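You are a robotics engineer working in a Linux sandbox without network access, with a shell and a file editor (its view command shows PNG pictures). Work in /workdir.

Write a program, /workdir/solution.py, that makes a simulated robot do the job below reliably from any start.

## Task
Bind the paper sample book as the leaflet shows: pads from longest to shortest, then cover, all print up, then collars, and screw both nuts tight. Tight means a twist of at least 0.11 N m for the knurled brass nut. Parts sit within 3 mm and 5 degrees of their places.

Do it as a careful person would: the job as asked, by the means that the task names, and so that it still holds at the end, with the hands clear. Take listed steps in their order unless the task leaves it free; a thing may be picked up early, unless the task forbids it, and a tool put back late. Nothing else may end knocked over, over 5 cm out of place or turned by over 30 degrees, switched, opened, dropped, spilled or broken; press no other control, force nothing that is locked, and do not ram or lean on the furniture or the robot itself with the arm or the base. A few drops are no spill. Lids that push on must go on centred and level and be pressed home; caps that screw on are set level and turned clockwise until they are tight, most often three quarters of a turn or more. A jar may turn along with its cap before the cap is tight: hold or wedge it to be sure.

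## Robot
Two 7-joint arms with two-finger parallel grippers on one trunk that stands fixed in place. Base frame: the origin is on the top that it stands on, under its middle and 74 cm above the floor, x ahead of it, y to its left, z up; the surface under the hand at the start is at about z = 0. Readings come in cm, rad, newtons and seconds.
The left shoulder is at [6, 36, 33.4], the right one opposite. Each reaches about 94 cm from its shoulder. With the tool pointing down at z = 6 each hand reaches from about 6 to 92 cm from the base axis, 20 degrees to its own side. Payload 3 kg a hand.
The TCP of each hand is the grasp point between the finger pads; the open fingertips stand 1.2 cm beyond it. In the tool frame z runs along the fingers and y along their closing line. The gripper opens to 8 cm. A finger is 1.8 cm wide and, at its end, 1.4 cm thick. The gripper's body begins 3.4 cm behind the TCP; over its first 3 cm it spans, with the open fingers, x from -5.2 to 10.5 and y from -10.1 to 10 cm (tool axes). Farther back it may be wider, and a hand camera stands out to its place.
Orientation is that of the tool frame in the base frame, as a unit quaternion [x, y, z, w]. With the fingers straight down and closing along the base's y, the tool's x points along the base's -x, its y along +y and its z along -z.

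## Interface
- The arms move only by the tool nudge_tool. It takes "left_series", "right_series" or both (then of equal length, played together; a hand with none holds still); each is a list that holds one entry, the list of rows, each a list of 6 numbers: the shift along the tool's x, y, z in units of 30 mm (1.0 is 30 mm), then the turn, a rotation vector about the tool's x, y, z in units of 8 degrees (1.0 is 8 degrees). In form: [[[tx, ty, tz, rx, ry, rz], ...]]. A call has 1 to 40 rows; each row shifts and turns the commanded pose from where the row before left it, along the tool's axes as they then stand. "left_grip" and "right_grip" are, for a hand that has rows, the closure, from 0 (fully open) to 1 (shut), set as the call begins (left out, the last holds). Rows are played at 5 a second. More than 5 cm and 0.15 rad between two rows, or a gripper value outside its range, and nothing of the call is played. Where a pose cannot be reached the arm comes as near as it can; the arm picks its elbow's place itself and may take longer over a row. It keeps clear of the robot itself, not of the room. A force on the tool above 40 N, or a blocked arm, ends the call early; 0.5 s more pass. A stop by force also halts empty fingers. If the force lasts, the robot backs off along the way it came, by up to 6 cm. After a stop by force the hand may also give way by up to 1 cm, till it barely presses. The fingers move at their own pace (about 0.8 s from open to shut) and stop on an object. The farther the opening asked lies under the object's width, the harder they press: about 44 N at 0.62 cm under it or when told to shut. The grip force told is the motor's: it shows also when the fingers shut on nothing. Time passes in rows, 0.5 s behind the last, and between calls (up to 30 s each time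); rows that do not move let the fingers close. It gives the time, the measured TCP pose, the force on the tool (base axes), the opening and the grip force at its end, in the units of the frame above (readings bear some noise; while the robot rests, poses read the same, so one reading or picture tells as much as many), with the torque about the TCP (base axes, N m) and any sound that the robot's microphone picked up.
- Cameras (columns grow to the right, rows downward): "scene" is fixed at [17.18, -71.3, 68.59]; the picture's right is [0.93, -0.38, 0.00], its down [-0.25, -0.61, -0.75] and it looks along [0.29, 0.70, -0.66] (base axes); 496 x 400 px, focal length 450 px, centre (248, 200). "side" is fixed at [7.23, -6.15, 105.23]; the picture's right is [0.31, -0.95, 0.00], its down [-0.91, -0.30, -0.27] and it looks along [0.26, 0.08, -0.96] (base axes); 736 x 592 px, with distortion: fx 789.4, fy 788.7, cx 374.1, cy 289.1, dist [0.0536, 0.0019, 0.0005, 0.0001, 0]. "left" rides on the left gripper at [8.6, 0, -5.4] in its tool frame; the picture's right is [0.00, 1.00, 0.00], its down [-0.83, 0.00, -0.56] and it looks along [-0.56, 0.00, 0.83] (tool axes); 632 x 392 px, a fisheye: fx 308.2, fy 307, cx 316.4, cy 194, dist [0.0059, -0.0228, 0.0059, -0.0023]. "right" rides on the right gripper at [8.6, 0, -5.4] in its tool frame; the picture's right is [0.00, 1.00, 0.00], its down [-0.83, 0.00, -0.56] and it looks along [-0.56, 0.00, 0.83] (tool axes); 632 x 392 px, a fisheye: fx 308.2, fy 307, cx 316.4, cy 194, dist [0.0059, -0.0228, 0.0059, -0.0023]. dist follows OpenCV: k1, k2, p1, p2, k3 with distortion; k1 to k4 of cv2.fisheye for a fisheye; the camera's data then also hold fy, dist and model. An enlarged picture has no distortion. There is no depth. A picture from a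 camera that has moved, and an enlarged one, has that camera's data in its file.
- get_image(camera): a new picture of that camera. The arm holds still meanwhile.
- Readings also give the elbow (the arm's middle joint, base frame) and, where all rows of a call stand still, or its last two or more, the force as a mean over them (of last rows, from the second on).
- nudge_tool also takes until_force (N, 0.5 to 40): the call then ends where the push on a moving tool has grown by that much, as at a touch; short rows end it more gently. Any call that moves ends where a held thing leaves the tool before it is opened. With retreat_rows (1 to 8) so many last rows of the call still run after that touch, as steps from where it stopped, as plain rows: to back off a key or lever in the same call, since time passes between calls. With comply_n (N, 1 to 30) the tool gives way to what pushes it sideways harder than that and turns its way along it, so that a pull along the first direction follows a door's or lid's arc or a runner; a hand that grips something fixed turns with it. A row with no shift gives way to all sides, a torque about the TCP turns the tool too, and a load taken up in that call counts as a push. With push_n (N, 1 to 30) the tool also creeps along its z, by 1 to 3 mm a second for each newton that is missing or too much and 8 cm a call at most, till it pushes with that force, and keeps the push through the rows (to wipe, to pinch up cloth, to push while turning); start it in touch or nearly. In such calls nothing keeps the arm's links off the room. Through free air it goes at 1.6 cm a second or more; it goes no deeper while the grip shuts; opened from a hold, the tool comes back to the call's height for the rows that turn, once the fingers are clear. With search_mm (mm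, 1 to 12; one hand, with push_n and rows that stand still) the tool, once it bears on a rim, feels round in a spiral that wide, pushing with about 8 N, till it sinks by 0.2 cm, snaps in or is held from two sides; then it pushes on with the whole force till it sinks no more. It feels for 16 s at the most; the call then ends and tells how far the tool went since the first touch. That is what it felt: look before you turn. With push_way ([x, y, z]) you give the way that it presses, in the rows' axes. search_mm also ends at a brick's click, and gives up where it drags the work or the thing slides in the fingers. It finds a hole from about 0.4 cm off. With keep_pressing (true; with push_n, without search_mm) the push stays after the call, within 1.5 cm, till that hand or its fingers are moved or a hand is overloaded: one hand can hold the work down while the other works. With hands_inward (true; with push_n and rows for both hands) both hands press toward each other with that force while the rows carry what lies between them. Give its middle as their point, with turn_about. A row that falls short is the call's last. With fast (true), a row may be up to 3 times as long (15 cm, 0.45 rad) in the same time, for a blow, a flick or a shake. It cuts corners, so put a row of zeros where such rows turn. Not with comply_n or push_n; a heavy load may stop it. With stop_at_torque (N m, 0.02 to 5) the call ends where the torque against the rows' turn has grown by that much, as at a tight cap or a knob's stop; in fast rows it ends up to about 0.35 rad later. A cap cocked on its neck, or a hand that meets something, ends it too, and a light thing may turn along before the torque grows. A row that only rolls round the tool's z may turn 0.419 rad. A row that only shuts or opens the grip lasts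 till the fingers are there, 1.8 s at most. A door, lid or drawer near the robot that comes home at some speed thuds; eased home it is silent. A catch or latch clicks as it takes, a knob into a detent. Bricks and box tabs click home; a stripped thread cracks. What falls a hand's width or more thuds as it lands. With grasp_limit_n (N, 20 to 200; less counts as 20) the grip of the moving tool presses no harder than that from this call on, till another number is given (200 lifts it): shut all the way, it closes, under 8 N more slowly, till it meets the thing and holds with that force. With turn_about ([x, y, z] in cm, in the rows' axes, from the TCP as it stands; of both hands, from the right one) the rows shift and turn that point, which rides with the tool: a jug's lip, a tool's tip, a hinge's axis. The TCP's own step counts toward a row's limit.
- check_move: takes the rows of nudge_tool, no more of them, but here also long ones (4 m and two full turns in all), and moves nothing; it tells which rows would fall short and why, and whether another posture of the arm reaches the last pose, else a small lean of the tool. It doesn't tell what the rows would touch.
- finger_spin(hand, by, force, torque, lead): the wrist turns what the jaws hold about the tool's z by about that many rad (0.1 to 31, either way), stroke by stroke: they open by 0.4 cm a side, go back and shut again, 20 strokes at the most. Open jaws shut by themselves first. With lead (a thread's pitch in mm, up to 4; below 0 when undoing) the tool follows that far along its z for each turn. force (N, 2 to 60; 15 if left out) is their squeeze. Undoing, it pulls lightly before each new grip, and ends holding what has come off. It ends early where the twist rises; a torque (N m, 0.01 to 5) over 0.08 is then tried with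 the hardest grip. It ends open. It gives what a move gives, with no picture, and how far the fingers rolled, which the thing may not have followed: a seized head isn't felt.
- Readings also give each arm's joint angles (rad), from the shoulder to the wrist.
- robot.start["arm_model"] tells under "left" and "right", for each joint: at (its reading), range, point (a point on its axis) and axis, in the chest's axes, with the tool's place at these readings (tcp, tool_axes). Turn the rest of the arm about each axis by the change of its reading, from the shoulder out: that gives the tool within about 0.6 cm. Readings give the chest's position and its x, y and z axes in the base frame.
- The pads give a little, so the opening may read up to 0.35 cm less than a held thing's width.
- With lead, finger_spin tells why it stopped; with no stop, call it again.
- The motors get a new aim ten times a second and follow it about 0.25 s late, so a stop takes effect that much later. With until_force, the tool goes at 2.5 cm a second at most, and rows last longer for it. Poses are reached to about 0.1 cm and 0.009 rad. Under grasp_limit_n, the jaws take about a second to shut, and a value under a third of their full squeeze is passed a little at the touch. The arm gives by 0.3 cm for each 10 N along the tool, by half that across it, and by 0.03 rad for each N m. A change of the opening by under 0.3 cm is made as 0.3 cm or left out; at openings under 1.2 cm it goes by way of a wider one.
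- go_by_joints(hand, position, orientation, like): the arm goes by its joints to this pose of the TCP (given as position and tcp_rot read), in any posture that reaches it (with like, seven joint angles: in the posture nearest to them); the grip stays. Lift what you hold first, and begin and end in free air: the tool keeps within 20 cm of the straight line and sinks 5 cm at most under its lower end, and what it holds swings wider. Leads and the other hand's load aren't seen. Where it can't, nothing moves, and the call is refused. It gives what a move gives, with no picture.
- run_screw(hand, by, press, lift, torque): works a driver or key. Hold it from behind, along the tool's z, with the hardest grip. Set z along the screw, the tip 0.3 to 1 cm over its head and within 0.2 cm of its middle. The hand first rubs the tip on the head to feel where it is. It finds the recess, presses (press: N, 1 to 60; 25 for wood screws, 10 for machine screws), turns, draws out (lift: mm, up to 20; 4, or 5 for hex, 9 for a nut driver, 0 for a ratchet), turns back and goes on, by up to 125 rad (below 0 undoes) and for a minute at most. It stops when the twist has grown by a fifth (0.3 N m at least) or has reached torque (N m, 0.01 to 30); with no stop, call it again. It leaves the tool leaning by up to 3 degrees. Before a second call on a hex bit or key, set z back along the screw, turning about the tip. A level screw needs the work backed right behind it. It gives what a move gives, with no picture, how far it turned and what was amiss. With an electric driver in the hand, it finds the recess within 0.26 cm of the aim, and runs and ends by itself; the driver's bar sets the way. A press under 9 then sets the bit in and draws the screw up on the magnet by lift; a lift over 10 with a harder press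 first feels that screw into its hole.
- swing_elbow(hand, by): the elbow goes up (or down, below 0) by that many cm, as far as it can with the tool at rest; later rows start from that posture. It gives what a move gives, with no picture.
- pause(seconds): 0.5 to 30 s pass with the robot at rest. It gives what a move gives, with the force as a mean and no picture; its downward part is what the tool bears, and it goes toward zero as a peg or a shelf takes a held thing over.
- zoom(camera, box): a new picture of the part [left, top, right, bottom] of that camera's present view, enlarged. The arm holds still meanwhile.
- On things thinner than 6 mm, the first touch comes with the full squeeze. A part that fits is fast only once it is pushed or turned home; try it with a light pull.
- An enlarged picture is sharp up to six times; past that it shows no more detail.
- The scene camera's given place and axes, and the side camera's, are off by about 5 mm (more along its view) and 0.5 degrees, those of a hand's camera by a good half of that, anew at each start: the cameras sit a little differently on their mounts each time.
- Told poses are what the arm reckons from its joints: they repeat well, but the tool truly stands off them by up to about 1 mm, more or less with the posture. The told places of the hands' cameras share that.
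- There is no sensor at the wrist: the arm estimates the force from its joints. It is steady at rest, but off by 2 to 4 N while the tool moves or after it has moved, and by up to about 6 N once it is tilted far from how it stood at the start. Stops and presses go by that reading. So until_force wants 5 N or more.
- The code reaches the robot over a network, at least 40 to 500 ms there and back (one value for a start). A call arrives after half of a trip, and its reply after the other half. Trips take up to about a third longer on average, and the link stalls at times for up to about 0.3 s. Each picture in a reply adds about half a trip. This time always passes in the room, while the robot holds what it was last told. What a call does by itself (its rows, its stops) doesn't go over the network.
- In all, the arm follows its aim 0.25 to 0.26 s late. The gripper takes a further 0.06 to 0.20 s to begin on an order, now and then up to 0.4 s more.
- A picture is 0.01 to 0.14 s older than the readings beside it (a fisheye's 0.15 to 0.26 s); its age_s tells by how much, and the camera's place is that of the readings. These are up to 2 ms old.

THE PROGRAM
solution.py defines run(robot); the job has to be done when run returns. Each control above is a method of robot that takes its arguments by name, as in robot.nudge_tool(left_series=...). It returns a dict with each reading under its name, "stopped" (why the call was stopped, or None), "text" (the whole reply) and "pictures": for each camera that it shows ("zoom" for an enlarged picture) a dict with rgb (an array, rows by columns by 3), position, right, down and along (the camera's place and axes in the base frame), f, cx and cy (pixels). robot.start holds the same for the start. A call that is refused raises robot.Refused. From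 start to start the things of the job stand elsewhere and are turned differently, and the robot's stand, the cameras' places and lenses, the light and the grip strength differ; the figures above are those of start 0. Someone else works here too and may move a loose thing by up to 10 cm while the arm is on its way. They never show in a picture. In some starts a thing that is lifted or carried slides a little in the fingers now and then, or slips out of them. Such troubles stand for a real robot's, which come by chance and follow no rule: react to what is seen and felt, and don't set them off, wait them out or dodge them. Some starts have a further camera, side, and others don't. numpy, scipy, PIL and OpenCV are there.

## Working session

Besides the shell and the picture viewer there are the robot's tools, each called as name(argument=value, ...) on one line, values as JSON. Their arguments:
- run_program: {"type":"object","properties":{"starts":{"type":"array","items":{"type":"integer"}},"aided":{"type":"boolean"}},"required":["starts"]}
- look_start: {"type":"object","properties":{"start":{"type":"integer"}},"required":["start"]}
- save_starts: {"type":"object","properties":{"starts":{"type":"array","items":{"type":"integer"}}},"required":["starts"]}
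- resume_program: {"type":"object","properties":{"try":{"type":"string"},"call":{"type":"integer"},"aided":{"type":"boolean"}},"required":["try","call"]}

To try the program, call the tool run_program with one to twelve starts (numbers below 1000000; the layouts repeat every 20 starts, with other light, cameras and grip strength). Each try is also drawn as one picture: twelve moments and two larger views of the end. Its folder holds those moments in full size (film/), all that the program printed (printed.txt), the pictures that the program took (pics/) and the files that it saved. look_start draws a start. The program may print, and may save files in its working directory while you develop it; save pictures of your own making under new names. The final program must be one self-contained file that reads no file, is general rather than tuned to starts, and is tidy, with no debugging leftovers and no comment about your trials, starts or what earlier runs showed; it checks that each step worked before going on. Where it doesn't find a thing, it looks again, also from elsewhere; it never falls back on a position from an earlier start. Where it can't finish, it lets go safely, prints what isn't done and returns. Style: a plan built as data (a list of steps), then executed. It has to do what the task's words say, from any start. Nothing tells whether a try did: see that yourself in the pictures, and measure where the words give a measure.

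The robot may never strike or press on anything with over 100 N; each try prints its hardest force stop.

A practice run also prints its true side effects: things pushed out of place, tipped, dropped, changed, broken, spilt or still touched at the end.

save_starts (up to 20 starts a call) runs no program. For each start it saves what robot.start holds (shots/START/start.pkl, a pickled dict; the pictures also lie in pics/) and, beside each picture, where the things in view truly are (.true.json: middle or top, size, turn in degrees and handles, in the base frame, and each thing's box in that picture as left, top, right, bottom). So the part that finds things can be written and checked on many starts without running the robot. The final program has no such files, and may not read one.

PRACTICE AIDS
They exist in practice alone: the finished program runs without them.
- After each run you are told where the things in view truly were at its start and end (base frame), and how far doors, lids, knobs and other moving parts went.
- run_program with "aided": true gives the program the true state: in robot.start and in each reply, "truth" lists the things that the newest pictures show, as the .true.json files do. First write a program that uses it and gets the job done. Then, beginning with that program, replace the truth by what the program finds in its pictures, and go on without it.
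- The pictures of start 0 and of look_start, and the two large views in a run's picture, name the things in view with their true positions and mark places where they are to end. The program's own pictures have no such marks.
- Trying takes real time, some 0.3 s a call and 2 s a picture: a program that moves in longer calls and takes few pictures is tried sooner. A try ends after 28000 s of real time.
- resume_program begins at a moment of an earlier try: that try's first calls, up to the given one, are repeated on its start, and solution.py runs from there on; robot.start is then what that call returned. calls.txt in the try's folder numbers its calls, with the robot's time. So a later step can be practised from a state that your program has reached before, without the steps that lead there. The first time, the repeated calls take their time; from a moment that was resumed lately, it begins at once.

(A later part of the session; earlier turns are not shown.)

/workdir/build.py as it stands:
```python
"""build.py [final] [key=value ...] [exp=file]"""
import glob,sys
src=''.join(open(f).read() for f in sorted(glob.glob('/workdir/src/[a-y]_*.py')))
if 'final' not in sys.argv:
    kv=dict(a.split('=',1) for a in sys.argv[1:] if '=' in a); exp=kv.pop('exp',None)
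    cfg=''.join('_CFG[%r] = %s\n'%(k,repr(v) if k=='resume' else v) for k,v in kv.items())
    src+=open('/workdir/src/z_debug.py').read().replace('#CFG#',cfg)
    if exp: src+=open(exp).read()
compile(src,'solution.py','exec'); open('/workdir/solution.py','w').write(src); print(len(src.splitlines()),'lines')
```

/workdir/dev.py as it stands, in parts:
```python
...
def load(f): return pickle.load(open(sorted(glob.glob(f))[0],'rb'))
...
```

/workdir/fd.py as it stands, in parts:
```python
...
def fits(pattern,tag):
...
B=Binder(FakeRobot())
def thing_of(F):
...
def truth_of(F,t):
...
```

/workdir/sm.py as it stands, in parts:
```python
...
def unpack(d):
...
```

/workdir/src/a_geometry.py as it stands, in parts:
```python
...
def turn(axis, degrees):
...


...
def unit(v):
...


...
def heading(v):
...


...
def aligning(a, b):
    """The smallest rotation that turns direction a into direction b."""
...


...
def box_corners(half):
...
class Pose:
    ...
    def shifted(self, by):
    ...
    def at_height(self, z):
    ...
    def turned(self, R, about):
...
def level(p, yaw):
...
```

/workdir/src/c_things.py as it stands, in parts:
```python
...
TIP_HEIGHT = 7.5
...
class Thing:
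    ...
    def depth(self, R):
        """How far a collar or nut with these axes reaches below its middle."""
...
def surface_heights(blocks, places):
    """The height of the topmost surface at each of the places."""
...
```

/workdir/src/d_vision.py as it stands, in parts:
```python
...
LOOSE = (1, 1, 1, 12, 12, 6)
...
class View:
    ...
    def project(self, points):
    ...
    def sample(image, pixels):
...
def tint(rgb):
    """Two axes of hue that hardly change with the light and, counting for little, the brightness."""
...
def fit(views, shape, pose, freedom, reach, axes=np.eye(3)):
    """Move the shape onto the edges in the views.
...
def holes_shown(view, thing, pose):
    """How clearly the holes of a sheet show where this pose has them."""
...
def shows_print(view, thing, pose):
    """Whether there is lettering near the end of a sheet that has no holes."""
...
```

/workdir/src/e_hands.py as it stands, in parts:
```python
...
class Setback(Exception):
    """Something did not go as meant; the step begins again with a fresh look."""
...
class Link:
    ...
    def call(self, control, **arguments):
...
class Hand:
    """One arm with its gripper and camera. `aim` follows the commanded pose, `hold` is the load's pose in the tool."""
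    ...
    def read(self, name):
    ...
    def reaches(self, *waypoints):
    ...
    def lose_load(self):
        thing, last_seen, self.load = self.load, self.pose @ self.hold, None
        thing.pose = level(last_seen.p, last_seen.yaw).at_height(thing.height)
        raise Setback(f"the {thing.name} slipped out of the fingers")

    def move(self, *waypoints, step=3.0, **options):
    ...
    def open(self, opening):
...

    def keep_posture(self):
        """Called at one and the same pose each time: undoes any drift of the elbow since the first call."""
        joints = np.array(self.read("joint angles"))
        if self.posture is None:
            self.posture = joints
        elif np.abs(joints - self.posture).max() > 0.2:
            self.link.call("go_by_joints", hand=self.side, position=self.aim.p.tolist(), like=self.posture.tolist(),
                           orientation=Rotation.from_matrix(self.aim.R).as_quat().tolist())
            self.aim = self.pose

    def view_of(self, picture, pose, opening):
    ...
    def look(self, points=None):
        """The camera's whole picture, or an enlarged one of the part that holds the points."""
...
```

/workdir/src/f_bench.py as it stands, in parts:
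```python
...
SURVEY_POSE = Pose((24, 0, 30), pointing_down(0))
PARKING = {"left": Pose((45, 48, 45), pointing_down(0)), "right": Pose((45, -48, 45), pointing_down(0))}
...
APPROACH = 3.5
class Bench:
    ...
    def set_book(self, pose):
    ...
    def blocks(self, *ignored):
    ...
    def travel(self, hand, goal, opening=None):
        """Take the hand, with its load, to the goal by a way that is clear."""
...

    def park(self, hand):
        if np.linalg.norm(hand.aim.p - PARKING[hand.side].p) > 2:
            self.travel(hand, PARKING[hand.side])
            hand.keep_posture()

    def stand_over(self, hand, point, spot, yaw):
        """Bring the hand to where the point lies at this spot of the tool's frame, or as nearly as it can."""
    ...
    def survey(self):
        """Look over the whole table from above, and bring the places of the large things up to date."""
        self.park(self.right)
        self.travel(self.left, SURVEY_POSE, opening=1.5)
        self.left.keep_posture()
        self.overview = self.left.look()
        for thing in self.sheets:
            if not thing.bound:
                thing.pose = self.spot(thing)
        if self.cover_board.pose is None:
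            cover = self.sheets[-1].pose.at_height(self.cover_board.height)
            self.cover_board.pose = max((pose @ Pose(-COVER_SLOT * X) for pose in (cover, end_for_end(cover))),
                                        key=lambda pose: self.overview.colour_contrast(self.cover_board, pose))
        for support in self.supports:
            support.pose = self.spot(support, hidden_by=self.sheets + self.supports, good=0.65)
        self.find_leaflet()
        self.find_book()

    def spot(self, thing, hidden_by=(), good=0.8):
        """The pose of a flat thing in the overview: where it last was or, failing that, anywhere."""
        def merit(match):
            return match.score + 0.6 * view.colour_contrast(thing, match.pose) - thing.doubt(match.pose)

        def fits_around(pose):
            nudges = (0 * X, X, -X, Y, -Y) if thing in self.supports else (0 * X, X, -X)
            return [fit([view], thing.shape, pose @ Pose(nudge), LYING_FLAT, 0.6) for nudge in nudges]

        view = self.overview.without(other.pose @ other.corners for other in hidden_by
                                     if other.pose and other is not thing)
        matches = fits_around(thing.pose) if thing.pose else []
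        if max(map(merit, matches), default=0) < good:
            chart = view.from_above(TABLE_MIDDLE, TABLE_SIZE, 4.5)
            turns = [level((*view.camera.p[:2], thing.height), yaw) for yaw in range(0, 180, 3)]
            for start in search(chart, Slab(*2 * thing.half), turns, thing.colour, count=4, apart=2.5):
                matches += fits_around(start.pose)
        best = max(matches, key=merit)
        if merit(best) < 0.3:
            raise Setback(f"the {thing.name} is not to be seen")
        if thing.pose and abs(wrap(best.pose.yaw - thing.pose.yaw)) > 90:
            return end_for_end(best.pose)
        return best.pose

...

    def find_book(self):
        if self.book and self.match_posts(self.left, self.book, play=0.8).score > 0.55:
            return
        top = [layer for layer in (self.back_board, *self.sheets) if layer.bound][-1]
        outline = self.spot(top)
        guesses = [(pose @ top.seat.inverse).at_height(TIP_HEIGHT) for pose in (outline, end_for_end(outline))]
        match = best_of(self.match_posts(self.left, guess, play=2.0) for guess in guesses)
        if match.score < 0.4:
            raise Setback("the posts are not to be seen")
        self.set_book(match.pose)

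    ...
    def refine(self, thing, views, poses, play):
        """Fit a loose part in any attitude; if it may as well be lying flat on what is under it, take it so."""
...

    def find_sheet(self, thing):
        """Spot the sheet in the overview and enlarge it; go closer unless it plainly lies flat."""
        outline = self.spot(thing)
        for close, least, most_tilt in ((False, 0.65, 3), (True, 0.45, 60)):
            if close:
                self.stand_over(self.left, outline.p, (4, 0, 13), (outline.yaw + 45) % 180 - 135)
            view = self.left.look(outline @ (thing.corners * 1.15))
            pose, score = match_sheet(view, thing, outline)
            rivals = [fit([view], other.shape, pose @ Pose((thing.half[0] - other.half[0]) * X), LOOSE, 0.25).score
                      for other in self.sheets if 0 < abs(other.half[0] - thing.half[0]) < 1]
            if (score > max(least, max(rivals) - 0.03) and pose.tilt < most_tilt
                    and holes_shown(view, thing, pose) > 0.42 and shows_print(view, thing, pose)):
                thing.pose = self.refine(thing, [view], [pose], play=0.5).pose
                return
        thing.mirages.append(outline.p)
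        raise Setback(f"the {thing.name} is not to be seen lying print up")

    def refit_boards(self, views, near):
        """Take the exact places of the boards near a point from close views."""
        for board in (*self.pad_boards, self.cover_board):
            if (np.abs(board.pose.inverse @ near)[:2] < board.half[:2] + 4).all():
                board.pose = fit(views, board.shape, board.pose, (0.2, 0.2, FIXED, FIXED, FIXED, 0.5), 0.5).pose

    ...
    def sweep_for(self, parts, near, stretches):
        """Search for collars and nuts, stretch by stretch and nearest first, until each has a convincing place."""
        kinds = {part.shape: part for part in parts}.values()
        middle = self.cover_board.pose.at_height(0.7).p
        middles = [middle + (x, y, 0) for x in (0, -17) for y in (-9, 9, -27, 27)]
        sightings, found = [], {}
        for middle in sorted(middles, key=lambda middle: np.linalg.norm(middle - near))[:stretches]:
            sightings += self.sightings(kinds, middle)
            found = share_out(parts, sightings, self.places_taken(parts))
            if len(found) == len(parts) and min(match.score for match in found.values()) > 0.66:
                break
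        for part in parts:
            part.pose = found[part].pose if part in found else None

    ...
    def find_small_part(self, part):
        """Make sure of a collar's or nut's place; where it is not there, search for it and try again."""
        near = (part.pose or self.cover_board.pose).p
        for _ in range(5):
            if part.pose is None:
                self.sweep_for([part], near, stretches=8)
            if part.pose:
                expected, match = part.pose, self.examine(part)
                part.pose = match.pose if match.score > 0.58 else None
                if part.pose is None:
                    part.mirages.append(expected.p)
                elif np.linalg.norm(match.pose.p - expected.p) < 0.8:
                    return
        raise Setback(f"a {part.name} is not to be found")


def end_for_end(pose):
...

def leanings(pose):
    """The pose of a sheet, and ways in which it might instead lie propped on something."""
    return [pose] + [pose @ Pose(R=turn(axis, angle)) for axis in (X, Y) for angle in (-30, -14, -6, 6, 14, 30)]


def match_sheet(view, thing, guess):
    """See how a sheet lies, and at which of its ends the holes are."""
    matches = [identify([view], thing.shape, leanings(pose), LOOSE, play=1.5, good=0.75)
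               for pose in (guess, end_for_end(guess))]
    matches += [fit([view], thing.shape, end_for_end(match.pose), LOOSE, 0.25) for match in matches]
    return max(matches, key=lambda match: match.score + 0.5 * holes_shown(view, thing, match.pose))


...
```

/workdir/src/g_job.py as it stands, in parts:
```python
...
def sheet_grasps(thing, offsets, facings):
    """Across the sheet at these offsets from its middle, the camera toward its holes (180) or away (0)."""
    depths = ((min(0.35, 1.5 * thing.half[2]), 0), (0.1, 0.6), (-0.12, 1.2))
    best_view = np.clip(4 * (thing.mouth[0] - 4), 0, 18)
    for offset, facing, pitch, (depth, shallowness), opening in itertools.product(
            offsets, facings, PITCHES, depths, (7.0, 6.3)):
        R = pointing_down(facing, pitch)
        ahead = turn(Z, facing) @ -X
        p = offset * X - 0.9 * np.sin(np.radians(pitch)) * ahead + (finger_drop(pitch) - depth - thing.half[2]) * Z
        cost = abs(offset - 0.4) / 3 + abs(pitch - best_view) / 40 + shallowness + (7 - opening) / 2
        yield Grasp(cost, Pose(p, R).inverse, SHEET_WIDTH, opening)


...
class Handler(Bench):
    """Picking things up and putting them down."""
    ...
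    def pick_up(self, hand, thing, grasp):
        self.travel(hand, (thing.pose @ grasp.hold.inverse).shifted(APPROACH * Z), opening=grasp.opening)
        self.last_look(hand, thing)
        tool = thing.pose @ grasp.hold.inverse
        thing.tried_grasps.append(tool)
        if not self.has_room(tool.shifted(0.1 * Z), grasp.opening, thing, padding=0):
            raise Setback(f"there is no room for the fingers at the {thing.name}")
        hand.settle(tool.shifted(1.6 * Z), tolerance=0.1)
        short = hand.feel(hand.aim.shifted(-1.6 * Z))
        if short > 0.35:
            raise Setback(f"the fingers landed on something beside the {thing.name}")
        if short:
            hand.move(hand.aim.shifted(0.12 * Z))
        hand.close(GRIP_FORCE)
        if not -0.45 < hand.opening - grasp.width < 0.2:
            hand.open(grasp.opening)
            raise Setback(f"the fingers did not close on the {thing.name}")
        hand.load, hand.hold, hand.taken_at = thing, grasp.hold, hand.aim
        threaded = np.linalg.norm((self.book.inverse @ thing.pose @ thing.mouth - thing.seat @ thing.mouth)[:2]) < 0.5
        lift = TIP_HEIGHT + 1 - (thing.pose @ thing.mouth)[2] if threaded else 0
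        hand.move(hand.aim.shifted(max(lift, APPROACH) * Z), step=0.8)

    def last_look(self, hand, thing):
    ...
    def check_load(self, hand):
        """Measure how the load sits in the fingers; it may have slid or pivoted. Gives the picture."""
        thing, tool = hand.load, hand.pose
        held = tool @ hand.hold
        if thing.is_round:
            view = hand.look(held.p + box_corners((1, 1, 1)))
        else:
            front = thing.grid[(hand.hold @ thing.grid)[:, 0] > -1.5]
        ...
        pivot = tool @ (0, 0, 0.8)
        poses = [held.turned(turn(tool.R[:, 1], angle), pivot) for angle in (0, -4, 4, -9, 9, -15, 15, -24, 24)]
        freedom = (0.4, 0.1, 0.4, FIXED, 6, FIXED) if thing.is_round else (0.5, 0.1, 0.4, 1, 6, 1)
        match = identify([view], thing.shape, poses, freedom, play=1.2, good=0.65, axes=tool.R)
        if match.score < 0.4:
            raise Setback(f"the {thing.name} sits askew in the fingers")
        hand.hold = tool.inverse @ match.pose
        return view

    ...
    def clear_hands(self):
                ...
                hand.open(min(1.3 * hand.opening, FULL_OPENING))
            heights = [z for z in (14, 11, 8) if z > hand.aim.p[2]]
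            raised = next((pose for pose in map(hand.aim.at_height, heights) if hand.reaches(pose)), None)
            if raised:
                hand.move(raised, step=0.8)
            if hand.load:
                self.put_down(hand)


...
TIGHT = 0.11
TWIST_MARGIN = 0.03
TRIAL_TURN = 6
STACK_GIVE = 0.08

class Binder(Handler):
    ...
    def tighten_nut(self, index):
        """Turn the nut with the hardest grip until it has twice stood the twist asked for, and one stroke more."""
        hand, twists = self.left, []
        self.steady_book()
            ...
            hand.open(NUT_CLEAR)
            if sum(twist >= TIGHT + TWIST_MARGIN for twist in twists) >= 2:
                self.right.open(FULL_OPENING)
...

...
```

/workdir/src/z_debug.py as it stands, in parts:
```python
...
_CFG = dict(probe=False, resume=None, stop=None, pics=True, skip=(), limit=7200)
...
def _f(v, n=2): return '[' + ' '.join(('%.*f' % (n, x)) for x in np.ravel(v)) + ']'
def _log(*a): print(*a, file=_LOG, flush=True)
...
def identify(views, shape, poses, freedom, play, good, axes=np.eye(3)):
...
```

```bash
cd /workdir && for s in 64 65 68 69 66; do echo == $s; awk '/STEP 16/{p=1} p' runs/036_start$s/log.txt | grep -E "STEP|NUTS|TWIST|PROBE" | sed -E "s/.*TWIST //; s/.*NUTS (\S+) .*, (-?[0-9]+)\.0\), .*, (-?[0-9]+)\.0\)\]/<\1 \2 \3>/; s/== STEP ([0-9]+).*/\nS\1/; s/ *PROBE/\nP/" | tr '\n' ' ' | sed 's/ S1/\nS1/g; s/ P /\nP/g' | cut -c1-330 | head -6; echo; done
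```

```text
== 64

S16 <reach -68 19> 0.16 0.07 0.08 <stroke -136 19> 0.10 0.07 0.06 <stroke -137 19> 0.05 0.11 0.08 <stroke -140 19> 0.26 0.15 0.11 <stroke -142 19> 
S17 <reach -142 19> 0.16 0.16 0.12 <stroke -142 -80> 
S18 <reach -142 -119> 
P0 -0.05 0.10 0.07 0.10 0.14 0.11 0.08 0.09 0.06 0.03 0.01 0.19 0.24 0.23 <after14 -171 -119> <extra 175 -119> <extra 175 -120> <reach 175 -119> 
P1 0.12 0.03 -0.01 0.11 0.28 0.14 0.11 0.13 0.02 0.02 -0.02 0.17 0.22 0.12 <after14 175 -136> <extra 175 -147> <extra 175 -150> 

== 65

S16 <reach 44 55> 0.23 0.17 0.27 <stroke -42 55> 
S17 <reach -76 56> 0.22 0.19 0.19 <stroke -76 -42> 
S18 <reach -75 -90> 
P0 0.11 0.05 -0.04 0.25 0.33 0.18 0.12 0.15 0.02 0.23 0.28 0.24 0.15 0.04 <after14 -76 -90> <extra -76 -90> <extra -76 -90> <reach -76 -90> 
P1 0.27 0.23 0.17 0.11 0.01 0.16 0.33 0.20 0.11 0.15 0.06 0.14 0.23 0.26 <after14 -76 -93> <extra -76 -105> <extra -76 -106> 

== 68

S16 <reach 37 -148> 0.16 0.23 0.15 <stroke -49 -148> 
S17 <reach -72 -148> 0.03 0.18 0.26 <stroke -72 130> 
S18 <reach -71 77> 
P0 -0.01 0.19 0.30 0.25 0.15 0.04 -0.02 0.17 0.31 0.23 0.16 0.10 -0.05 0.18 <after14 -72 77> <extra -72 77> <extra -72 77> <reach -72 77> 
P1 0.18 0.18 0.19 0.21 0.14 0.25 0.28 0.25 0.20 0.12 0.04 0.11 0.30 0.20 <after14 -72 46> <extra -72 45> <extra -72 45> 

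== 69

S16 <reach 167 36> 0.10 0.09 0.10 <stroke 68 36> 0.09 0.12 0.00 <stroke 2 36> -0.03 0.22 0.01 <stroke -4 36> 0.05 0.22 0.14 <stroke -4 36> 
S17 <reach -4 36> 0.02 0.12 -0.04 <stroke -4 -51> 0.03 0.04 0.05 <stroke -4 -124> 0.10 0.05 0.02 <stroke -4 -168> 0.26 0.18 0.11 <stroke -4 -179> 
S18 <reach -4 -179> 
P0 0.03 0.02 0.10 0.19 0.14 0.10 0.03 0.01 0.12 0.25 0.20 0.07 0.05 0.01 <after14 -4 -179> <extra -4 -179> <extra -4 -179> <reach -4 -179> 
P1 -0.03 0.03 0.25 0.12 0.10 0.07 -0.02 0.07 0.23 0.10 0.04 0.04 0.00 0.11 <after14 -4 -179> <extra -4 -179> <extra -4 -179> 

== 66

S16 <reach -174 14> 0.17 0.11 0.19 <stroke 95 15> 
S17 <reach 79 15> 0.15 0.22 0.12 <stroke 79 -85> 
S18 <reach 79 -106> 
P0 0.13 0.11 0.12 0.18 0.15 0.16 0.26 0.14 -0.01 0.03 0.00 0.09 0.01 0.10 <after14 47 -106> <extra 36 -106> <extra 35 -106> <reach 35 -106> 
P1 -0.03 0.08 0.13 0.14 0.21 0.10 0.06 0.03 0.01 0.03 0.14 0.21 0.17 0.11 <after14 35 -128> <extra 35 -136> <extra 35 -139> 
```

```bash
cd /workdir && cp -r src src_bak036 && cat fd.py && cat t30.py && python3 - <<'E'
import re
def sub(f,a,b,n=1):
    s=open(f).read(); assert s.count(a)>=1,(f,a); open(f,'w').write(s.replace(a,b) if n==0 else s.replace(a,b,n))
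e,f,g='src/e_hands.py','src/f_bench.py','src/g_job.py'
sub(e,'''        thing, last_seen, self.load = self.load, self.pose @ self.hold, None
        thing.pose = level(last_seen.p, last_seen.yaw).at_height(thing.height)
''','''        thing, self.load = self.load, None
        thing.pose = self.pose @ self.hold
''')
sub(e,'''    def keep_posture(self):
        """Called at one and the same pose each time: undoes any drift of the elbow since the first call."""
        joints = np.array(self.read("joint angles"))
        if self.posture is None:
            self.posture = joints
        elif np.abs(joints - self.posture).max() > 0.2:
            self.link.call("go_by_joints", hand=self.side, position=self.aim.p.tolist(), like=self.posture.tolist(),
                           orientation=Rotation.from_matrix(self.aim.R).as_quat().tolist())
            self.aim = self.pose
''','''    def rise(self, *heights):
        """Go straight up to the first of these heights that the arm can reach."""
        poses = [self.aim.at_height(z) for z in heights if z > self.aim.p[2]]
        for pose in itertools.islice(filter(self.reaches, poses), 1):
            self.move(pose, step=0.8)

    def keep_posture(self, goal):
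        """Go to the goal by the joints, if the arm has drifted from the posture that it had at the first call."""
        joints = np.array(self.read("joint angles"))
        if self.posture is None:
            self.posture = joints
        if np.abs(joints - self.posture).max() > 0.2 or np.linalg.norm(goal.p - self.aim.p) > 2:
            self.link.call("go_by_joints", hand=self.side, position=goal.p.tolist(), like=self.posture.tolist(),
                           orientation=Rotation.from_matrix(goal.R).as_quat().tolist())
            self.aim = self.pose
''')
sub(f,'''    def park(self, hand):
        if np.linalg.norm(hand.aim.p - PARKING[hand.side].p) > 2:
            self.travel(hand, PARKING[hand.side])
            hand.keep_posture()
''','''    def return_to(self, hand, station):
        """Go to a pose high over the table; by the joints, if the wrist is too wound up for a straight way."""
        try:
            self.travel(hand, station)
        except Setback:
            hand.rise(32, 27, 22, 17)
            if hand.aim.p[2] < 16:
                raise
        hand.keep_posture(station)

    def park(self, hand):
        if np.linalg.norm(hand.aim.p - PARKING[hand.side].p) > 2:
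            self.return_to(hand, PARKING[hand.side])
''')
sub(f,'''        self.travel(self.left, SURVEY_POSE, opening=1.5)
        self.left.keep_posture()
''','''        self.return_to(self.left, SURVEY_POSE)
        self.left.open(1.5)
''')
sub(f,'''        if merit(best) < 0.3:
            raise Setback(f"the {thing.name} is not to be seen")
''','''        if merit(best) < 0.3 and thing.pose:
            return thing.pose
        if merit(best) < 0.3:
            raise Setback(f"the {thing.name} is not to be seen")
''')
sub(f,'''    def find_book(self):
''','''    def find_book(self):
        """A book that shows nowhere else is taken to be covered; the posts are measured anew before each use."""
''')
sub(f,'''        if match.score < 0.4:
            raise Setback("the posts are not to be seen")
        self.set_book(match.pose)
''','''        if match.score > (0.55 if self.book else 0.4):
            self.set_book(match.pose)
        elif self.book is None:
            raise Setback("the posts are not to be seen")
''')
sub(f,'''def leanings(pose):
    """The pose of a sheet, and ways in which it might instead lie propped on something."""
    return [pose] + [pose @ Pose(R=turn(axis, angle)) for axis in (X, Y) for angle in (-30, -14, -6, 6, 14, 30)]
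''','''def leanings(pose, eye):
    """The pose of a sheet, and ways in which it might lie higher or propped up and look much the same to the eye."""
    ray = (pose.p - eye) / (pose.p - eye)[2]
    along = unit(pose.R[:, 0] - pose.R[2, 0] * ray)
    slants = [(slope, 0) for slope in (0, -7, 7, -15, 15, -24, 24)] + list(itertools.product((0, -15, 15), (-22, 22)))
    return [pose] + [Pose(pose.p + (z - pose.p[2]) * ray, turn(Z, heading(along + np.tan(np.radians(slope)) * ray))
                          @ turn(Y, -slope) @ turn(X, roll)) for z in np.arange(0.8, 7, 1.2) for slope, roll in slants]
''')
sub(f,'''def match_sheet(view, thing, guess):
    """See how a sheet lies, and at which of its ends the holes are."""
    matches = [identify([view], thing.shape, leanings(pose), LOOSE, play=1.5, good=0.75)
               for pose in (guess, end_for_end(guess))]
    matches += [fit([view], thing.shape, end_for_end(match.pose), LOOSE, 0.25) for match in matches]
''','''def match_sheet(view, thing, guesses):
    """See how a sheet lies, and at which of its ends the holes are."""
    matches = [identify([view], thing.shape, guesses, LOOSE, play=2.5, good=0.75)]
    for _ in range(2):
        matches.append(fit([view], thing.shape, end_for_end(matches[-1].pose), LOOSE, 0.25))
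''')
sub(f,'''            view = self.left.look(outline @ (thing.corners * 1.15))
            pose, score = match_sheet(view, thing, outline)
''','''            view = self.left.look(outline @ box_corners(thing.half + (2.5 if close else 1) * (X + Y)))
            pose, score = match_sheet(view, thing, leanings(outline, self.overview.camera.p))
''')
sub(f,"self.stand_over(self.left, outline.p, (4, 0, 13), (outline.yaw + 45) % 180 - 135)","self.stand_over(self.left, outline.p, (4, 0, 15), (outline.yaw + 45) % 180 - 135)")
sub(f,'''        sightings, found = [], {}
''','''        middles.append(self.book @ (-5, 0, -2))
        sightings, found = [], {}
''')
sub(f,"self.sweep_for([part], near, stretches=8)","self.sweep_for([part], near, stretches=9)")
sub(f,'''        near = (part.pose or self.cover_board.pose).p
''','''        if part.pose:
            ground = surface_heights(self.blocks(part), part.pose @ (0.3 * part.grid)).max()
            part.pose = part.pose.at_height(min(part.pose.p[2], ground + part.depth(part.pose.R) + 0.3))
        near = (part.pose or self.cover_board.pose).p
''')
sub(g,'''            heights = [z for z in (14, 11, 8) if z > hand.aim.p[2]]
            raised = next((pose for pose in map(hand.aim.at_height, heights) if hand.reaches(pose)), None)
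            if raised:
                hand.move(raised, step=0.8)
''','''            hand.rise(14, 11, 8)
''')
sub(g,'''    depths = ((min(0.35, 1.5 * thing.half[2]), 0), (0.1, 0.6), (-0.12, 1.2))
''','''    depths = ((1.8 * thing.half[2], 0), (thing.half[2], 0.3), (0.1, 0.7), (-0.12, 1.3))
''')
sub(g,'''        threaded = np.linalg.norm((self.book.inverse @ thing.pose @ thing.mouth - thing.seat @ thing.mouth)[:2]) < 0.5
        lift = TIP_HEIGHT + 1 - (thing.pose @ thing.mouth)[2] if threaded else 0
        hand.move(hand.aim.shifted(max(lift, APPROACH) * Z), step=0.8)
''','''        self.lift(hand)

    def lift(self, hand):
        """Raise the load. One that may hang on the posts is levelled first, or it would jam, and goes clear of them."""
        thing, rise = hand.load, APPROACH
        mouth = thing.pose @ thing.mouth
        if np.linalg.norm((mouth - self.book.p)[:2]) < 4:
            rise = max(TIP_HEIGHT + 1 - mouth[2], 1.5)
            if mouth[2] > thing.pose.p[2]:
                hand.move(hand.aim.turned(aligning(thing.pose.R[:, 2], Z), mouth), step=0.3)
        hand.move(hand.aim.shifted(rise * Z), step=0.8)
''')
sub(g,'''        poses = [held.turned(turn(tool.R[:, 1], angle), pivot) for angle in (0, -4, 4, -9, 9, -15, 15, -24, 24)]
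''','''        poses = [held.turned(turn(tool.R[:, 1], angle), pivot).shifted(-sag * Z)
                 for sag in (0, 0.4, 0.8) for angle in (0, -4, 4, -9, 9, -15, 15, -24, 24)]
''')
sub(g,'''until it has twice stood the twist asked for, and one stroke more."""''','''until it has stood the twist asked for again and again."""''')
sub(g,"for twist in twists) >= 2:","for twist in twists) >= TWISTS_TO_STAND:")
sub(g,"TWIST_MARGIN = 0.03\n","TWIST_MARGIN = 0.03\nTWISTS_TO_STAND = 4\n")
E
```

```text
from sm import *
import re
def fits(pattern,tag):
    for d in sorted(glob.glob('runs/'+pattern)):
        for l in open(d+'/log.txt'):
            m=re.match(r'\s+fit(\d+) (\S+) ',l)
            if m and re.search(tag,m.group(2)) and os.path.exists('%s/dbg/%s.pkl'%(d,m.group(1))):
                yield d[5:]+'/'+m.group(1), m.group(2), pickle.load(open('%s/dbg/%s.pkl'%(d,m.group(1)),'rb'))
B=Binder(FakeRobot())
def thing_of(F):
    s=F['shape']
    if s[0]=='slab': return min(B.sheets,key=lambda t:abs(t.half[0]-s[1][0]))
    return B.nuts[0] if s[0]=='nut' else B.collars[0]
def truth_of(F,t):
    T=[x for x in F['truth'] or [] if t.name.split()[0] in x['name'] and 'board' not in x['name']]
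    return min(T,key=lambda x:np.linalg.norm(x['centre']-F['pose'][0])) if T else None
from fd import *
import sys
last=None; n=0
for name,tag,F in fits(sys.argv[1],'find_sheet'):
    key=F['views'][0]['rgb'].tobytes()[:3000]
    if key==last: continue
    last=key; t=thing_of(F); T=truth_of(F,t); v=unpack(F['views'][0]); g=Pose(*F['extra']['poses'][0])
    t0=time.time(); m=match_sheet(v,t,g); dt=time.time()-t0
    L=[fit([v], o.shape, m.pose @ Pose((t.half[0] - o.half[0]) * X), LOOSE, 0.25).score for o in B.sheets if 0 < abs(o.half[0] - t.half[0]) < 1]
    h=holes_shown(v,t,m.pose); e=m.pose.p-T['centre'] if T else np.zeros(3)+9; n+=1
    bad=m.score<0.68 or h<0.6 or np.abs(e).max()>0.5 or m.pose.tilt>2 or max(L)>m.score-0.05 or abs(wrap(m.pose.yaw-T['yaw']-180))>5
    if bad: print(name,t.name,'s%.2f h%.2f L%.2f'%(m.score,h,max(L)),e,'y%.0f T%.1f'%(m.pose.yaw,m.pose.tilt),T and (T['yaw'],T['tilt']),'%.1fs'%dt)
print(n)
```

```bash
cd /workdir && python3 - <<'E'
def sub(f,a,b,n=1):
    s=open(f).read(); assert s.count(a)>=1,(f,a); open(f,'w').write(s.replace(a,b,n))
f='src/f_bench.py'
sub(f,'''        outline = self.spot(thing)
        for close, least''','''        guess = self.spot(thing)
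        for close, least''')
sub(f,'''self.stand_over(self.left, outline.p, (4, 0, 15), (outline.yaw + 45) % 180 - 135)
            view = self.left.look(outline @ box''','''self.stand_over(self.left, guess.p, (4, 0, 15), (guess.yaw + 45) % 180 - 135)
            view = self.left.look(guess @ box''')
sub(f,'leanings(outline, self.overview.camera.p))','leanings(guess, self.overview.camera.p))')
sub(f,'''                return
        thing.mirages.append(outline.p)''','''                return
            if score > 0.5:
                guess = pose
        thing.mirages.append(guess.p)''')
E
cat sm.py; python3 build.py; sed -i 's/m=match_sheet(v,t,g)/m=match_sheet(v,t,leanings(g,v.camera.p))/' t30.py; (python3 t30.py '036_start6[017]' & python3 t30.py '036_start6[4-68]' > /tmp/o2 & python3 t30.py '035*' > /tmp/o3 &  python3 t30.py '034*' > /tmp/o4; wait; cat /tmp/o2 /tmp/o3 /tmp/o4) 2>&1 | cut -c1-170
```

```text
from dev import *
def unpack(d):
    v=View(cv2.imdecode(d['rgb'],1),Pose(d['p'],d['R']),d['focal'],d['centre'],d['dist']); v.free=cv2.imdecode(d['free'],0); return v
def unplain(o): return Pose(o[1],o[2]) if o else None
class FakeRobot:
    Refused=Exception
    def __init__(s): s.start=load('shots/*/start.pkl')
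def bench(D):
    b=Binder(FakeRobot())
    for t,(n,p) in zip(b.things,D['things']): t.pose=unplain(p)
    b.book=unplain(D['book']); b.overview=unpack(D['overview']); return b
RUNS=sorted(glob.glob('runs/*/small.pkl'))
def small(D): return [t for t in D['truth'] if 'nut' in t['name'] or 'collar' in t['name']]
1853 lines
036_start60/065 orange pad s0.78 h0.55 L0.70 [ 0.122 -0.117 -0.059] y90 T13.6 (-90.0, 13) 2.0s
036_start60/067 orange pad s0.74 h0.68 L0.67 [-0.02   0.015  0.08 ] y89 T13.1 (-90.0, 13) 2.6s
036_start60/071 orange pad s0.63 h0.87 L0.52 [-5.717 24.874 -3.677] y89 T5.0 (-90.0, 13) 2.3s
036_start60/073 orange pad s0.73 h0.96 L0.92 [-5.844 24.302 -3.574] y90 T0.7 (-90.0, 13) 2.4s
036_start60/077 orange pad s0.77 h0.64 L0.77 [ 0.105 -0.073 -0.055] y90 T13.7 (-90.0, 13) 2.7s
036_start60/079 orange pad s0.64 h0.79 L0.64 [-0.034  0.075 -0.379] y90 T18.1 (-90.0, 13) 2.7s
036_start60/083 orange pad s0.64 h0.85 L0.53 [-5.681 24.905 -3.618] y88 T4.9 (-90.0, 13) 2.1s
036_start60/085 orange pad s0.73 h0.97 L0.91 [-5.863 24.302 -3.557] y90 T0.8 (-90.0, 13) 2.6s
036_start60/089 orange pad s0.47 h0.22 L0.54 [ 0.105 -1.72  -0.344] y-91 T12.3 (-90.0, 13) 2.5s
036_start60/091 orange pad s0.62 h0.36 L0.62 [-0.046 -1.314  1.47 ] y-91 T20.6 (-90.0, 13) 1.1s
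036_start61/054 yellow pad s0.81 h0.73 L0.72 [ 0.003  0.013 -0.014] y91 T12.3 (-89.0, 12) 1.7s
036_start61/056 yellow pad s0.69 h0.71 L0.71 [ 0.022  0.104 -0.517] y91 T17.0 (-89.0, 12) 1.2s
036_start61/060 yellow pad s0.83 h0.72 L0.76 [-0.066 -0.028 -0.007] y91 T12.3 (-89.0, 12) 1.5s
036_start61/062 yellow pad s0.52 h0.54 L0.48 [-0.255 -0.048  0.392] y91 T14.2 (-89.0, 12) 1.8s
036_start61/066 yellow pad s0.57 h0.24 L0.55 [-6.342 25.982 -3.337] y-89 T0.9 (-89.0, 12) 2.1s
036_start61/068 yellow pad s0.69 h0.97 L0.69 [-6.18  23.055 -2.739] y91 T4.8 (-89.0, 12) 1.4s
036_start61/072 yellow pad s0.75 h0.97 L0.84 [ 20.982 -33.257  -4.082] y91 T0.7 (-89.0, 12) 1.9s
036_start61/074 yellow pad s0.60 h0.93 L0.75 [ 20.143 -32.915  -3.335] y91 T2.8 (-89.0, 12) 2.3s
036_start61/078 yellow pad s0.77 h0.65 L0.71 [ 0.085  0.041 -0.026] y91 T12.0 (-89.0, 12) 1.7s
036_start61/080 yellow pad s0.60 h0.69 L0.62 [-0.144 -0.056  0.184] y90 T10.0 (-89.0, 12) 1.9s
036_start67/012 purple pad s0.76 h0.82 L0.64 [ 0.162 -0.508 -0.181] y90 T0.6 (-90.0, 0) 0.1s
32
036_start64/063 orange pad s0.82 h0.95 L0.77 [ 0.503 -0.105 -0.064] y90 T0.4 (-90.0, 0) 0.2s
036_start66/012 purple pad s0.84 h0.97 L0.64 [0.482 0.66  0.105] y90 T1.1 (-89.0, 0) 0.2s
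036_start66/034 green pad s0.74 h0.99 L0.71 [-0.063  0.015 -0.309] y91 T1.1 (-89.0, 0) 1.4s
036_start66/045 yellow pad s0.79 h0.98 L0.82 [ 1.009  0.975 -0.25 ] y90 T1.3 (-89.0, 0) 0.2s
036_start66/053 yellow pad s0.81 h0.97 L0.78 [ 0.864  0.97  -0.152] y91 T1.3 (-87.0, 0) 0.2s
036_start68/067 red pad s0.71 h0.96 L0.56 [-0.089  0.309  0.046] y89 T2.5 (-90.0, 0) 2.4s
036_start68/084 pink pad s0.87 h0.91 L0.60 [ 0.099  0.078 -0.073] y90 T6.6 (-90.0, 6) 1.5s
036_start68/086 pink pad s0.78 h0.91 L0.72 [-0.084  0.074  0.017] y89 T5.9 (-90.0, 6) 1.3s
43
035_start50/067 red pad s0.71 h0.95 L0.58 [ 0.122  0.281 -0.168] y89 T2.7 (-90.0, 0) 2.1s
035_start54/023 blue pad s0.82 h0.67 L0.79 [-0.199  0.219 -0.034] y89 T1.0 (-90.0, 0) 0.2s
035_start54/034 green pad s0.71 h0.90 L0.68 [ 0.009  0.054 -0.338] y90 T0.8 (-90.0, 0) 2.8s
035_start54/056 orange pad s0.82 h0.90 L0.70 [ 0.212  0.    -0.601] y90 T0.3 (-90.0, 0) 1.8s
035_start57/034 green pad s0.74 h0.98 L0.70 [-0.107 -0.2   -0.052] y90 T0.5 (-90.0, 0) 2.1s
035_start57/056 orange pad s0.81 h0.96 L0.73 [ 0.824 -0.552 -1.001] y91 T1.0 (-90.0, 0) 1.7s
035_start58/063 orange pad s0.86 h0.87 L0.82 [ 0.121 -0.385 -0.338] y90 T0.9 (-89.0, 0) 1.6s
035_start64/063 orange pad s0.82 h0.93 L0.77 [ 0.613 -0.116 -0.143] y90 T0.4 (-90.0, 0) 0.1s
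035_start64/069 orange pad s0.81 h0.96 L0.77 [ 0.489 -0.265  0.003] y90 T0.7 (-90.0, 0) 0.1s
75
034_start43/023 blue pad s0.91 h0.94 L0.78 [ 0.521  0.045 -0.197] y90 T0.4 (-90.0, 0) 0.2s
034_start43/056 orange pad s0.84 h0.91 L0.72 [ 0.583  0.144 -0.191] y90 T0.2 (-90.0, 0) 0.2s
034_start43/067 red pad s0.72 h0.98 L0.55 [-0.248  0.212 -0.019] y90 T2.9 (-90.0, 0) 2.2s
034_start44/034 green pad s0.76 h0.96 L0.71 [ 0.025 -0.116 -0.073] y90 T0.9 (-90.0, 0) 0.2s
034_start44/074 red pad s0.69 h0.94 L0.60 [-0.012  0.222 -0.19 ] y89 T2.6 (-90.0, 0) 2.8s
034_start50/051 yellow pad s0.79 h0.85 L0.62 [0.124 0.004 0.158] y90 T6.1 (-90.0, 6) 2.7s
034_start50/056 yellow pad s0.78 h0.84 L0.61 [ 0.124 -0.055  0.122] y90 T6.1 (-90.0, 6) 2.5s
034_start50/061 yellow pad s0.76 h0.90 L0.71 [ 0.419  0.463 -0.253] y89 T5.8 (-90.0, 6) 2.0s
034_start50/066 yellow pad s0.80 h0.86 L0.62 [0.024 0.197 0.166] y90 T6.3 (-90.0, 6) 1.7s
034_start50/071 yellow pad s0.76 h0.87 L0.72 [ 0.476  0.334 -0.295] y89 T5.6 (-90.0, 6) 1.9s
034_start50/100 red pad s0.70 h0.93 L0.53 [ 0.103  0.27  -0.116] y89 T2.7 (-90.0, 0) 1.4s
034_start52/032 purple pad s0.77 h0.97 L0.93 [  8.767 -57.921  -0.251] y90 T0.4 (-90.0, 0) 0.2s
034_start54/032 purple pad s0.74 h0.78 L0.71 [  9.751 -58.075  -1.993] y93 T5.5 (-90.0, 0) 1.9s
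034_start57/034 green pad s0.74 h0.98 L0.71 [-0.112 -0.152 -0.105] y90 T0.5 (-90.0, 0) 1.8s
034_start57/103 pink pad s0.75 h0.98 L0.80 [ -8.576 -57.993  -0.384] y91 T1.8 (-90.0, 0) 1.2s
034_start58/101 pink pad s0.68 h0.87 L0.77 [ -8.25  -58.06   -0.178] y90 T0.8 (-89.0, 0) 1.1s
034_start58/111 pink pad s0.67 h0.86 L0.77 [ -8.244 -58.074  -0.194] y90 T0.9 (-89.0, 0) 1.1s
83
```

```bash
cd /workdir && cat > t41.py <<'E'
from fd import *
import sys,collections
R=collections.defaultdict(list)
for name,tag,F in fits('03[3-6]*','find_sheet'):
    t=thing_of(F); T=truth_of(F,t); p=Pose(*F['pose'])
    if not T or np.abs(p.p-T['centre']).max()>0.7: continue
    v=unpack(F['views'][0])
    c=np.median(v.sample(v.tints,v.project(p@(0.8*t.grid))),axis=0)
    d=np.array([np.linalg.norm(c-tint(o.colour)) for o in B.sheets]); i=B.sheets.index(t)
    o=np.argsort(d); j=o[1] if o[0]==i else o[0]
    R[t.name].append((d[j]-d[i],d[i],B.sheets[j].name,name,c))
for k,r in R.items():
    r.sort(key=lambda x:x[0]); print(k,len(r),'mean tint',np.mean([x[4] for x in r],axis=0),'sd',np.std([x[4] for x in r],axis=0),'model',tint([t for t in B.sheets if t.name==k][0].colour),'max d %.2f'%max(x[1] for x in r)); print('   ',[('%.2f'%x[0],x[2][:4],x[3]) for x in r[:6:2]])
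E
python3 t41.py
```

```text
purple pad 121 mean tint [ 0.219 -0.239  1.066] sd [0.023 0.025 0.025] model [ 0.226 -0.236  1.027] max d 0.09
    [('0.24', 'pink', '035_start63/012'), ('0.24', 'pink', '035_start63/014'), ('0.25', 'pink', '033_start50/012')]
blue pad 90 mean tint [-0.179 -0.417  1.057] sd [0.007 0.021 0.026] model [-0.17  -0.412  1.024] max d 0.10
    [('0.36', 'purp', '033_start46/022'), ('0.37', 'purp', '036_start61/025'), ('0.37', 'purp', '036_start61/024')]
green pad 122 mean tint [-0.389  0.198  1.046] sd [0.013 0.016 0.024] model [-0.388  0.2    1.027] max d 0.08
    [('0.35', 'whit', '036_start69/035'), ('0.35', 'whit', '036_start69/034'), ('0.35', 'whit', '033_start44/038')]
yellow pad 93 mean tint [0.039 0.49  1.124] sd [0.037 0.049 0.011] model [0.08  0.588 1.116] max d 0.29
    [('-0.09', 'whit', '034_start50/079'), ('-0.09', 'whit', '034_start50/078'), ('0.14', 'oran', '036_start66/055')]
orange pad 85 mean tint [0.315 0.476 1.099] sd [0.015 0.007 0.02 ] model [0.32  0.467 1.074] max d 0.06
    [('0.16', 'red ', '033_start59/058'), ('0.17', 'red ', '036_start69/057'), ('0.17', 'red ', '036_start69/058')]
red pad 85 mean tint [0.482 0.324 1.09 ] sd [0.008 0.009 0.022] model [0.481 0.323 1.058] max d 0.08
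    [('0.14', 'oran', '033_start46/068'), ('0.15', 'oran', '036_start66/082'), ('0.15', 'oran', '036_start66/083')]
pink pad 103 mean tint [0.153 0.084 1.117] sd [0.052 0.033 0.02 ] model [0.201 0.11  1.116] max d 0.23
    [('-0.09', 'whit', '033_start46/079'), ('-0.05', 'whit', '033_start59/079'), ('-0.01', 'whit', '036_start64/085')]
white pad 71 mean tint [0.023 0.123 1.106] sd [0.025 0.036 0.019] model [0.028 0.126 1.083] max d 0.10
    [('0.07', 'pink', '033_start59/088'), ('0.10', 'pink', '035_start63/090'), ('0.10', 'pink', '035_start63/089')]
cover 81 mean tint [0.027 0.092 0.937] sd [0.02  0.024 0.02 ] model [0.04  0.126 0.895] max d 0.12
    [('0.03', 'whit', '033_start50/110'), ('0.04', 'whit', '033_start46/099'), ('0.05', 'whit', '033_start50/093')]
```

```bash
cd /workdir && python3 - <<'E'
def sub(f,a,b,n=1):
    s=open(f).read(); assert s.count(a)>=1,(f,a); open(f,'w').write(s.replace(a,b,n))
f='src/f_bench.py'
s=open(f).read()
a=s.index('    def find_sheet(self, thing):'); b=s.index('    def refit_boards')
s=s[:a]+'''    def find_sheet(self, thing):
        """Spot the sheet in the overview and enlarge it; add a closer view unless it plainly lies flat."""
        guess, views = self.spot(thing), []
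        for margin, least, most_tilt in ((1.2, 0.65, 3), (2.5, 0.45, 60)):
            if views:
                self.stand_over(self.left, guess.p, (4, 0, 15), (guess.yaw + 45) % 180 - 135)
            views.insert(0, self.left.look(guess @ box_corners(thing.half + margin * (X + Y))))
            pose, score = match_sheet(views, thing, leanings(guess, self.overview.camera.p))
            rivals = [fit(views, other.shape, pose @ Pose((thing.half[0] - other.half[0]) * X), LOOSE, 0.25).score - 0.03
                      for other in self.sheets if other is not thing and not other.bound]
            if (score > max([least] + rivals) and pose.tilt < most_tilt
                    and holes_shown(views[0], thing, pose) > 0.42 and shows_print(views[0], thing, pose)):
                thing.pose = self.refine(thing, views, [pose], play=0.5).pose
                return
            if score > 0.5:
                guess = pose
        thing.mirages.append(guess.p)
        raise Setback(f"the {thing.name} is not to be seen lying print up")

'''+s[b:]
open(f,'w').write(s)
sub(f,'''def match_sheet(view, thing, guesses):
    """See how a sheet lies, and at which of its ends the holes are."""
    matches = [identify([view], thing.shape, guesses, LOOSE, play=2.5, good=0.75)]
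    for _ in range(2):
        matches.append(fit([view], thing.shape, end_for_end(matches[-1].pose), LOOSE, 0.25))
    return max(matches, key=lambda match: match.score + 0.5 * holes_shown(view, thing, match.pose))
''','''def match_sheet(views, thing, guesses):
    """See how a sheet lies, and at which of its ends the holes are."""
    matches = [identify(views, thing.shape, guesses, LOOSE, play=2.5, good=0.75)]
    for _ in range(2):
        matches.append(fit(views, thing.shape, end_for_end(matches[-1].pose), LOOSE, 0.25))
    return max(matches, key=lambda match: match.score + 0.5 * holes_shown(views[0], thing, match.pose))
''')
E
ls exp; cat > exp/drop.py <<'E'

# practice only: let go of the load at a random moment, to exercise the recovery
import random
_D = dict(plan=None, rng=None, done={})
_pick0 = Handler.pick_up
def _pick(self, hand, thing, grasp):
    if _D['rng'] is None: _D['rng'] = random.Random(int(abs(self.book.p[1]) * 1e5) + _CFG.get('seed', 0))
    rng = _D['rng']; n = _D['done'].get(id(thing), 0); _D['plan'] = None
    _pick0(self, hand, thing, grasp)
    if n < 1 and rng.random() < _CFG.get('p', 0.6):
        _D['plan'] = rng.choice(_CFG.get('where', ['travel', 'travel', 'travel', 'across', 'across', 'above', 'entered'])); _D['done'][id(thing)] = n + 1
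Handler.pick_up = _pick
_play0 = Hand.play
def _play(self, poses, opening=None, **options):
    names = []; f = sys._getframe(1)
    while f: names.append(f.f_code.co_name); f = f.f_back
    names = [n for n in names if n != 'move']
    kind = {'travel': 'travel', 'enter': 'across', 'settle': 'above', 'pass_shoulder': 'entered'}.get(names[0])
    if self.load and _D['plan'] and kind == _D['plan']:
        _D['plan'] = None; k = _D['rng'].randrange(len(poses)) if kind != 'entered' else 0
        if k: _play0(self, poses[:k], opening, **options)
        thing = self.load; self.load = None
        _log('!! TESTDROP', thing.name, kind, _f((self.pose @ self.hold).p))
        rest = poses[k:k + 2] if kind in ('travel', 'across') else [self.aim]
        _play0(self, rest, min(self.opening + 0.8, 8)); self.load = thing; self.lose_load()
    return _play0(self, poses, opening, **options)
Hand.play = _play
E
python3 build.py stop=14 exp=exp/drop.py; nproc; free -g | head -2; df -h /workdir | tail -1
```

```text
e1.py
e2.py
e3.py
e4.py
e5.py
1881 lines
2
               total        used        free      shared  buff/cache   available
Mem:               3           0           3           0           0           3
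/dev/vda        252G  7.0G   75G   9% /
```

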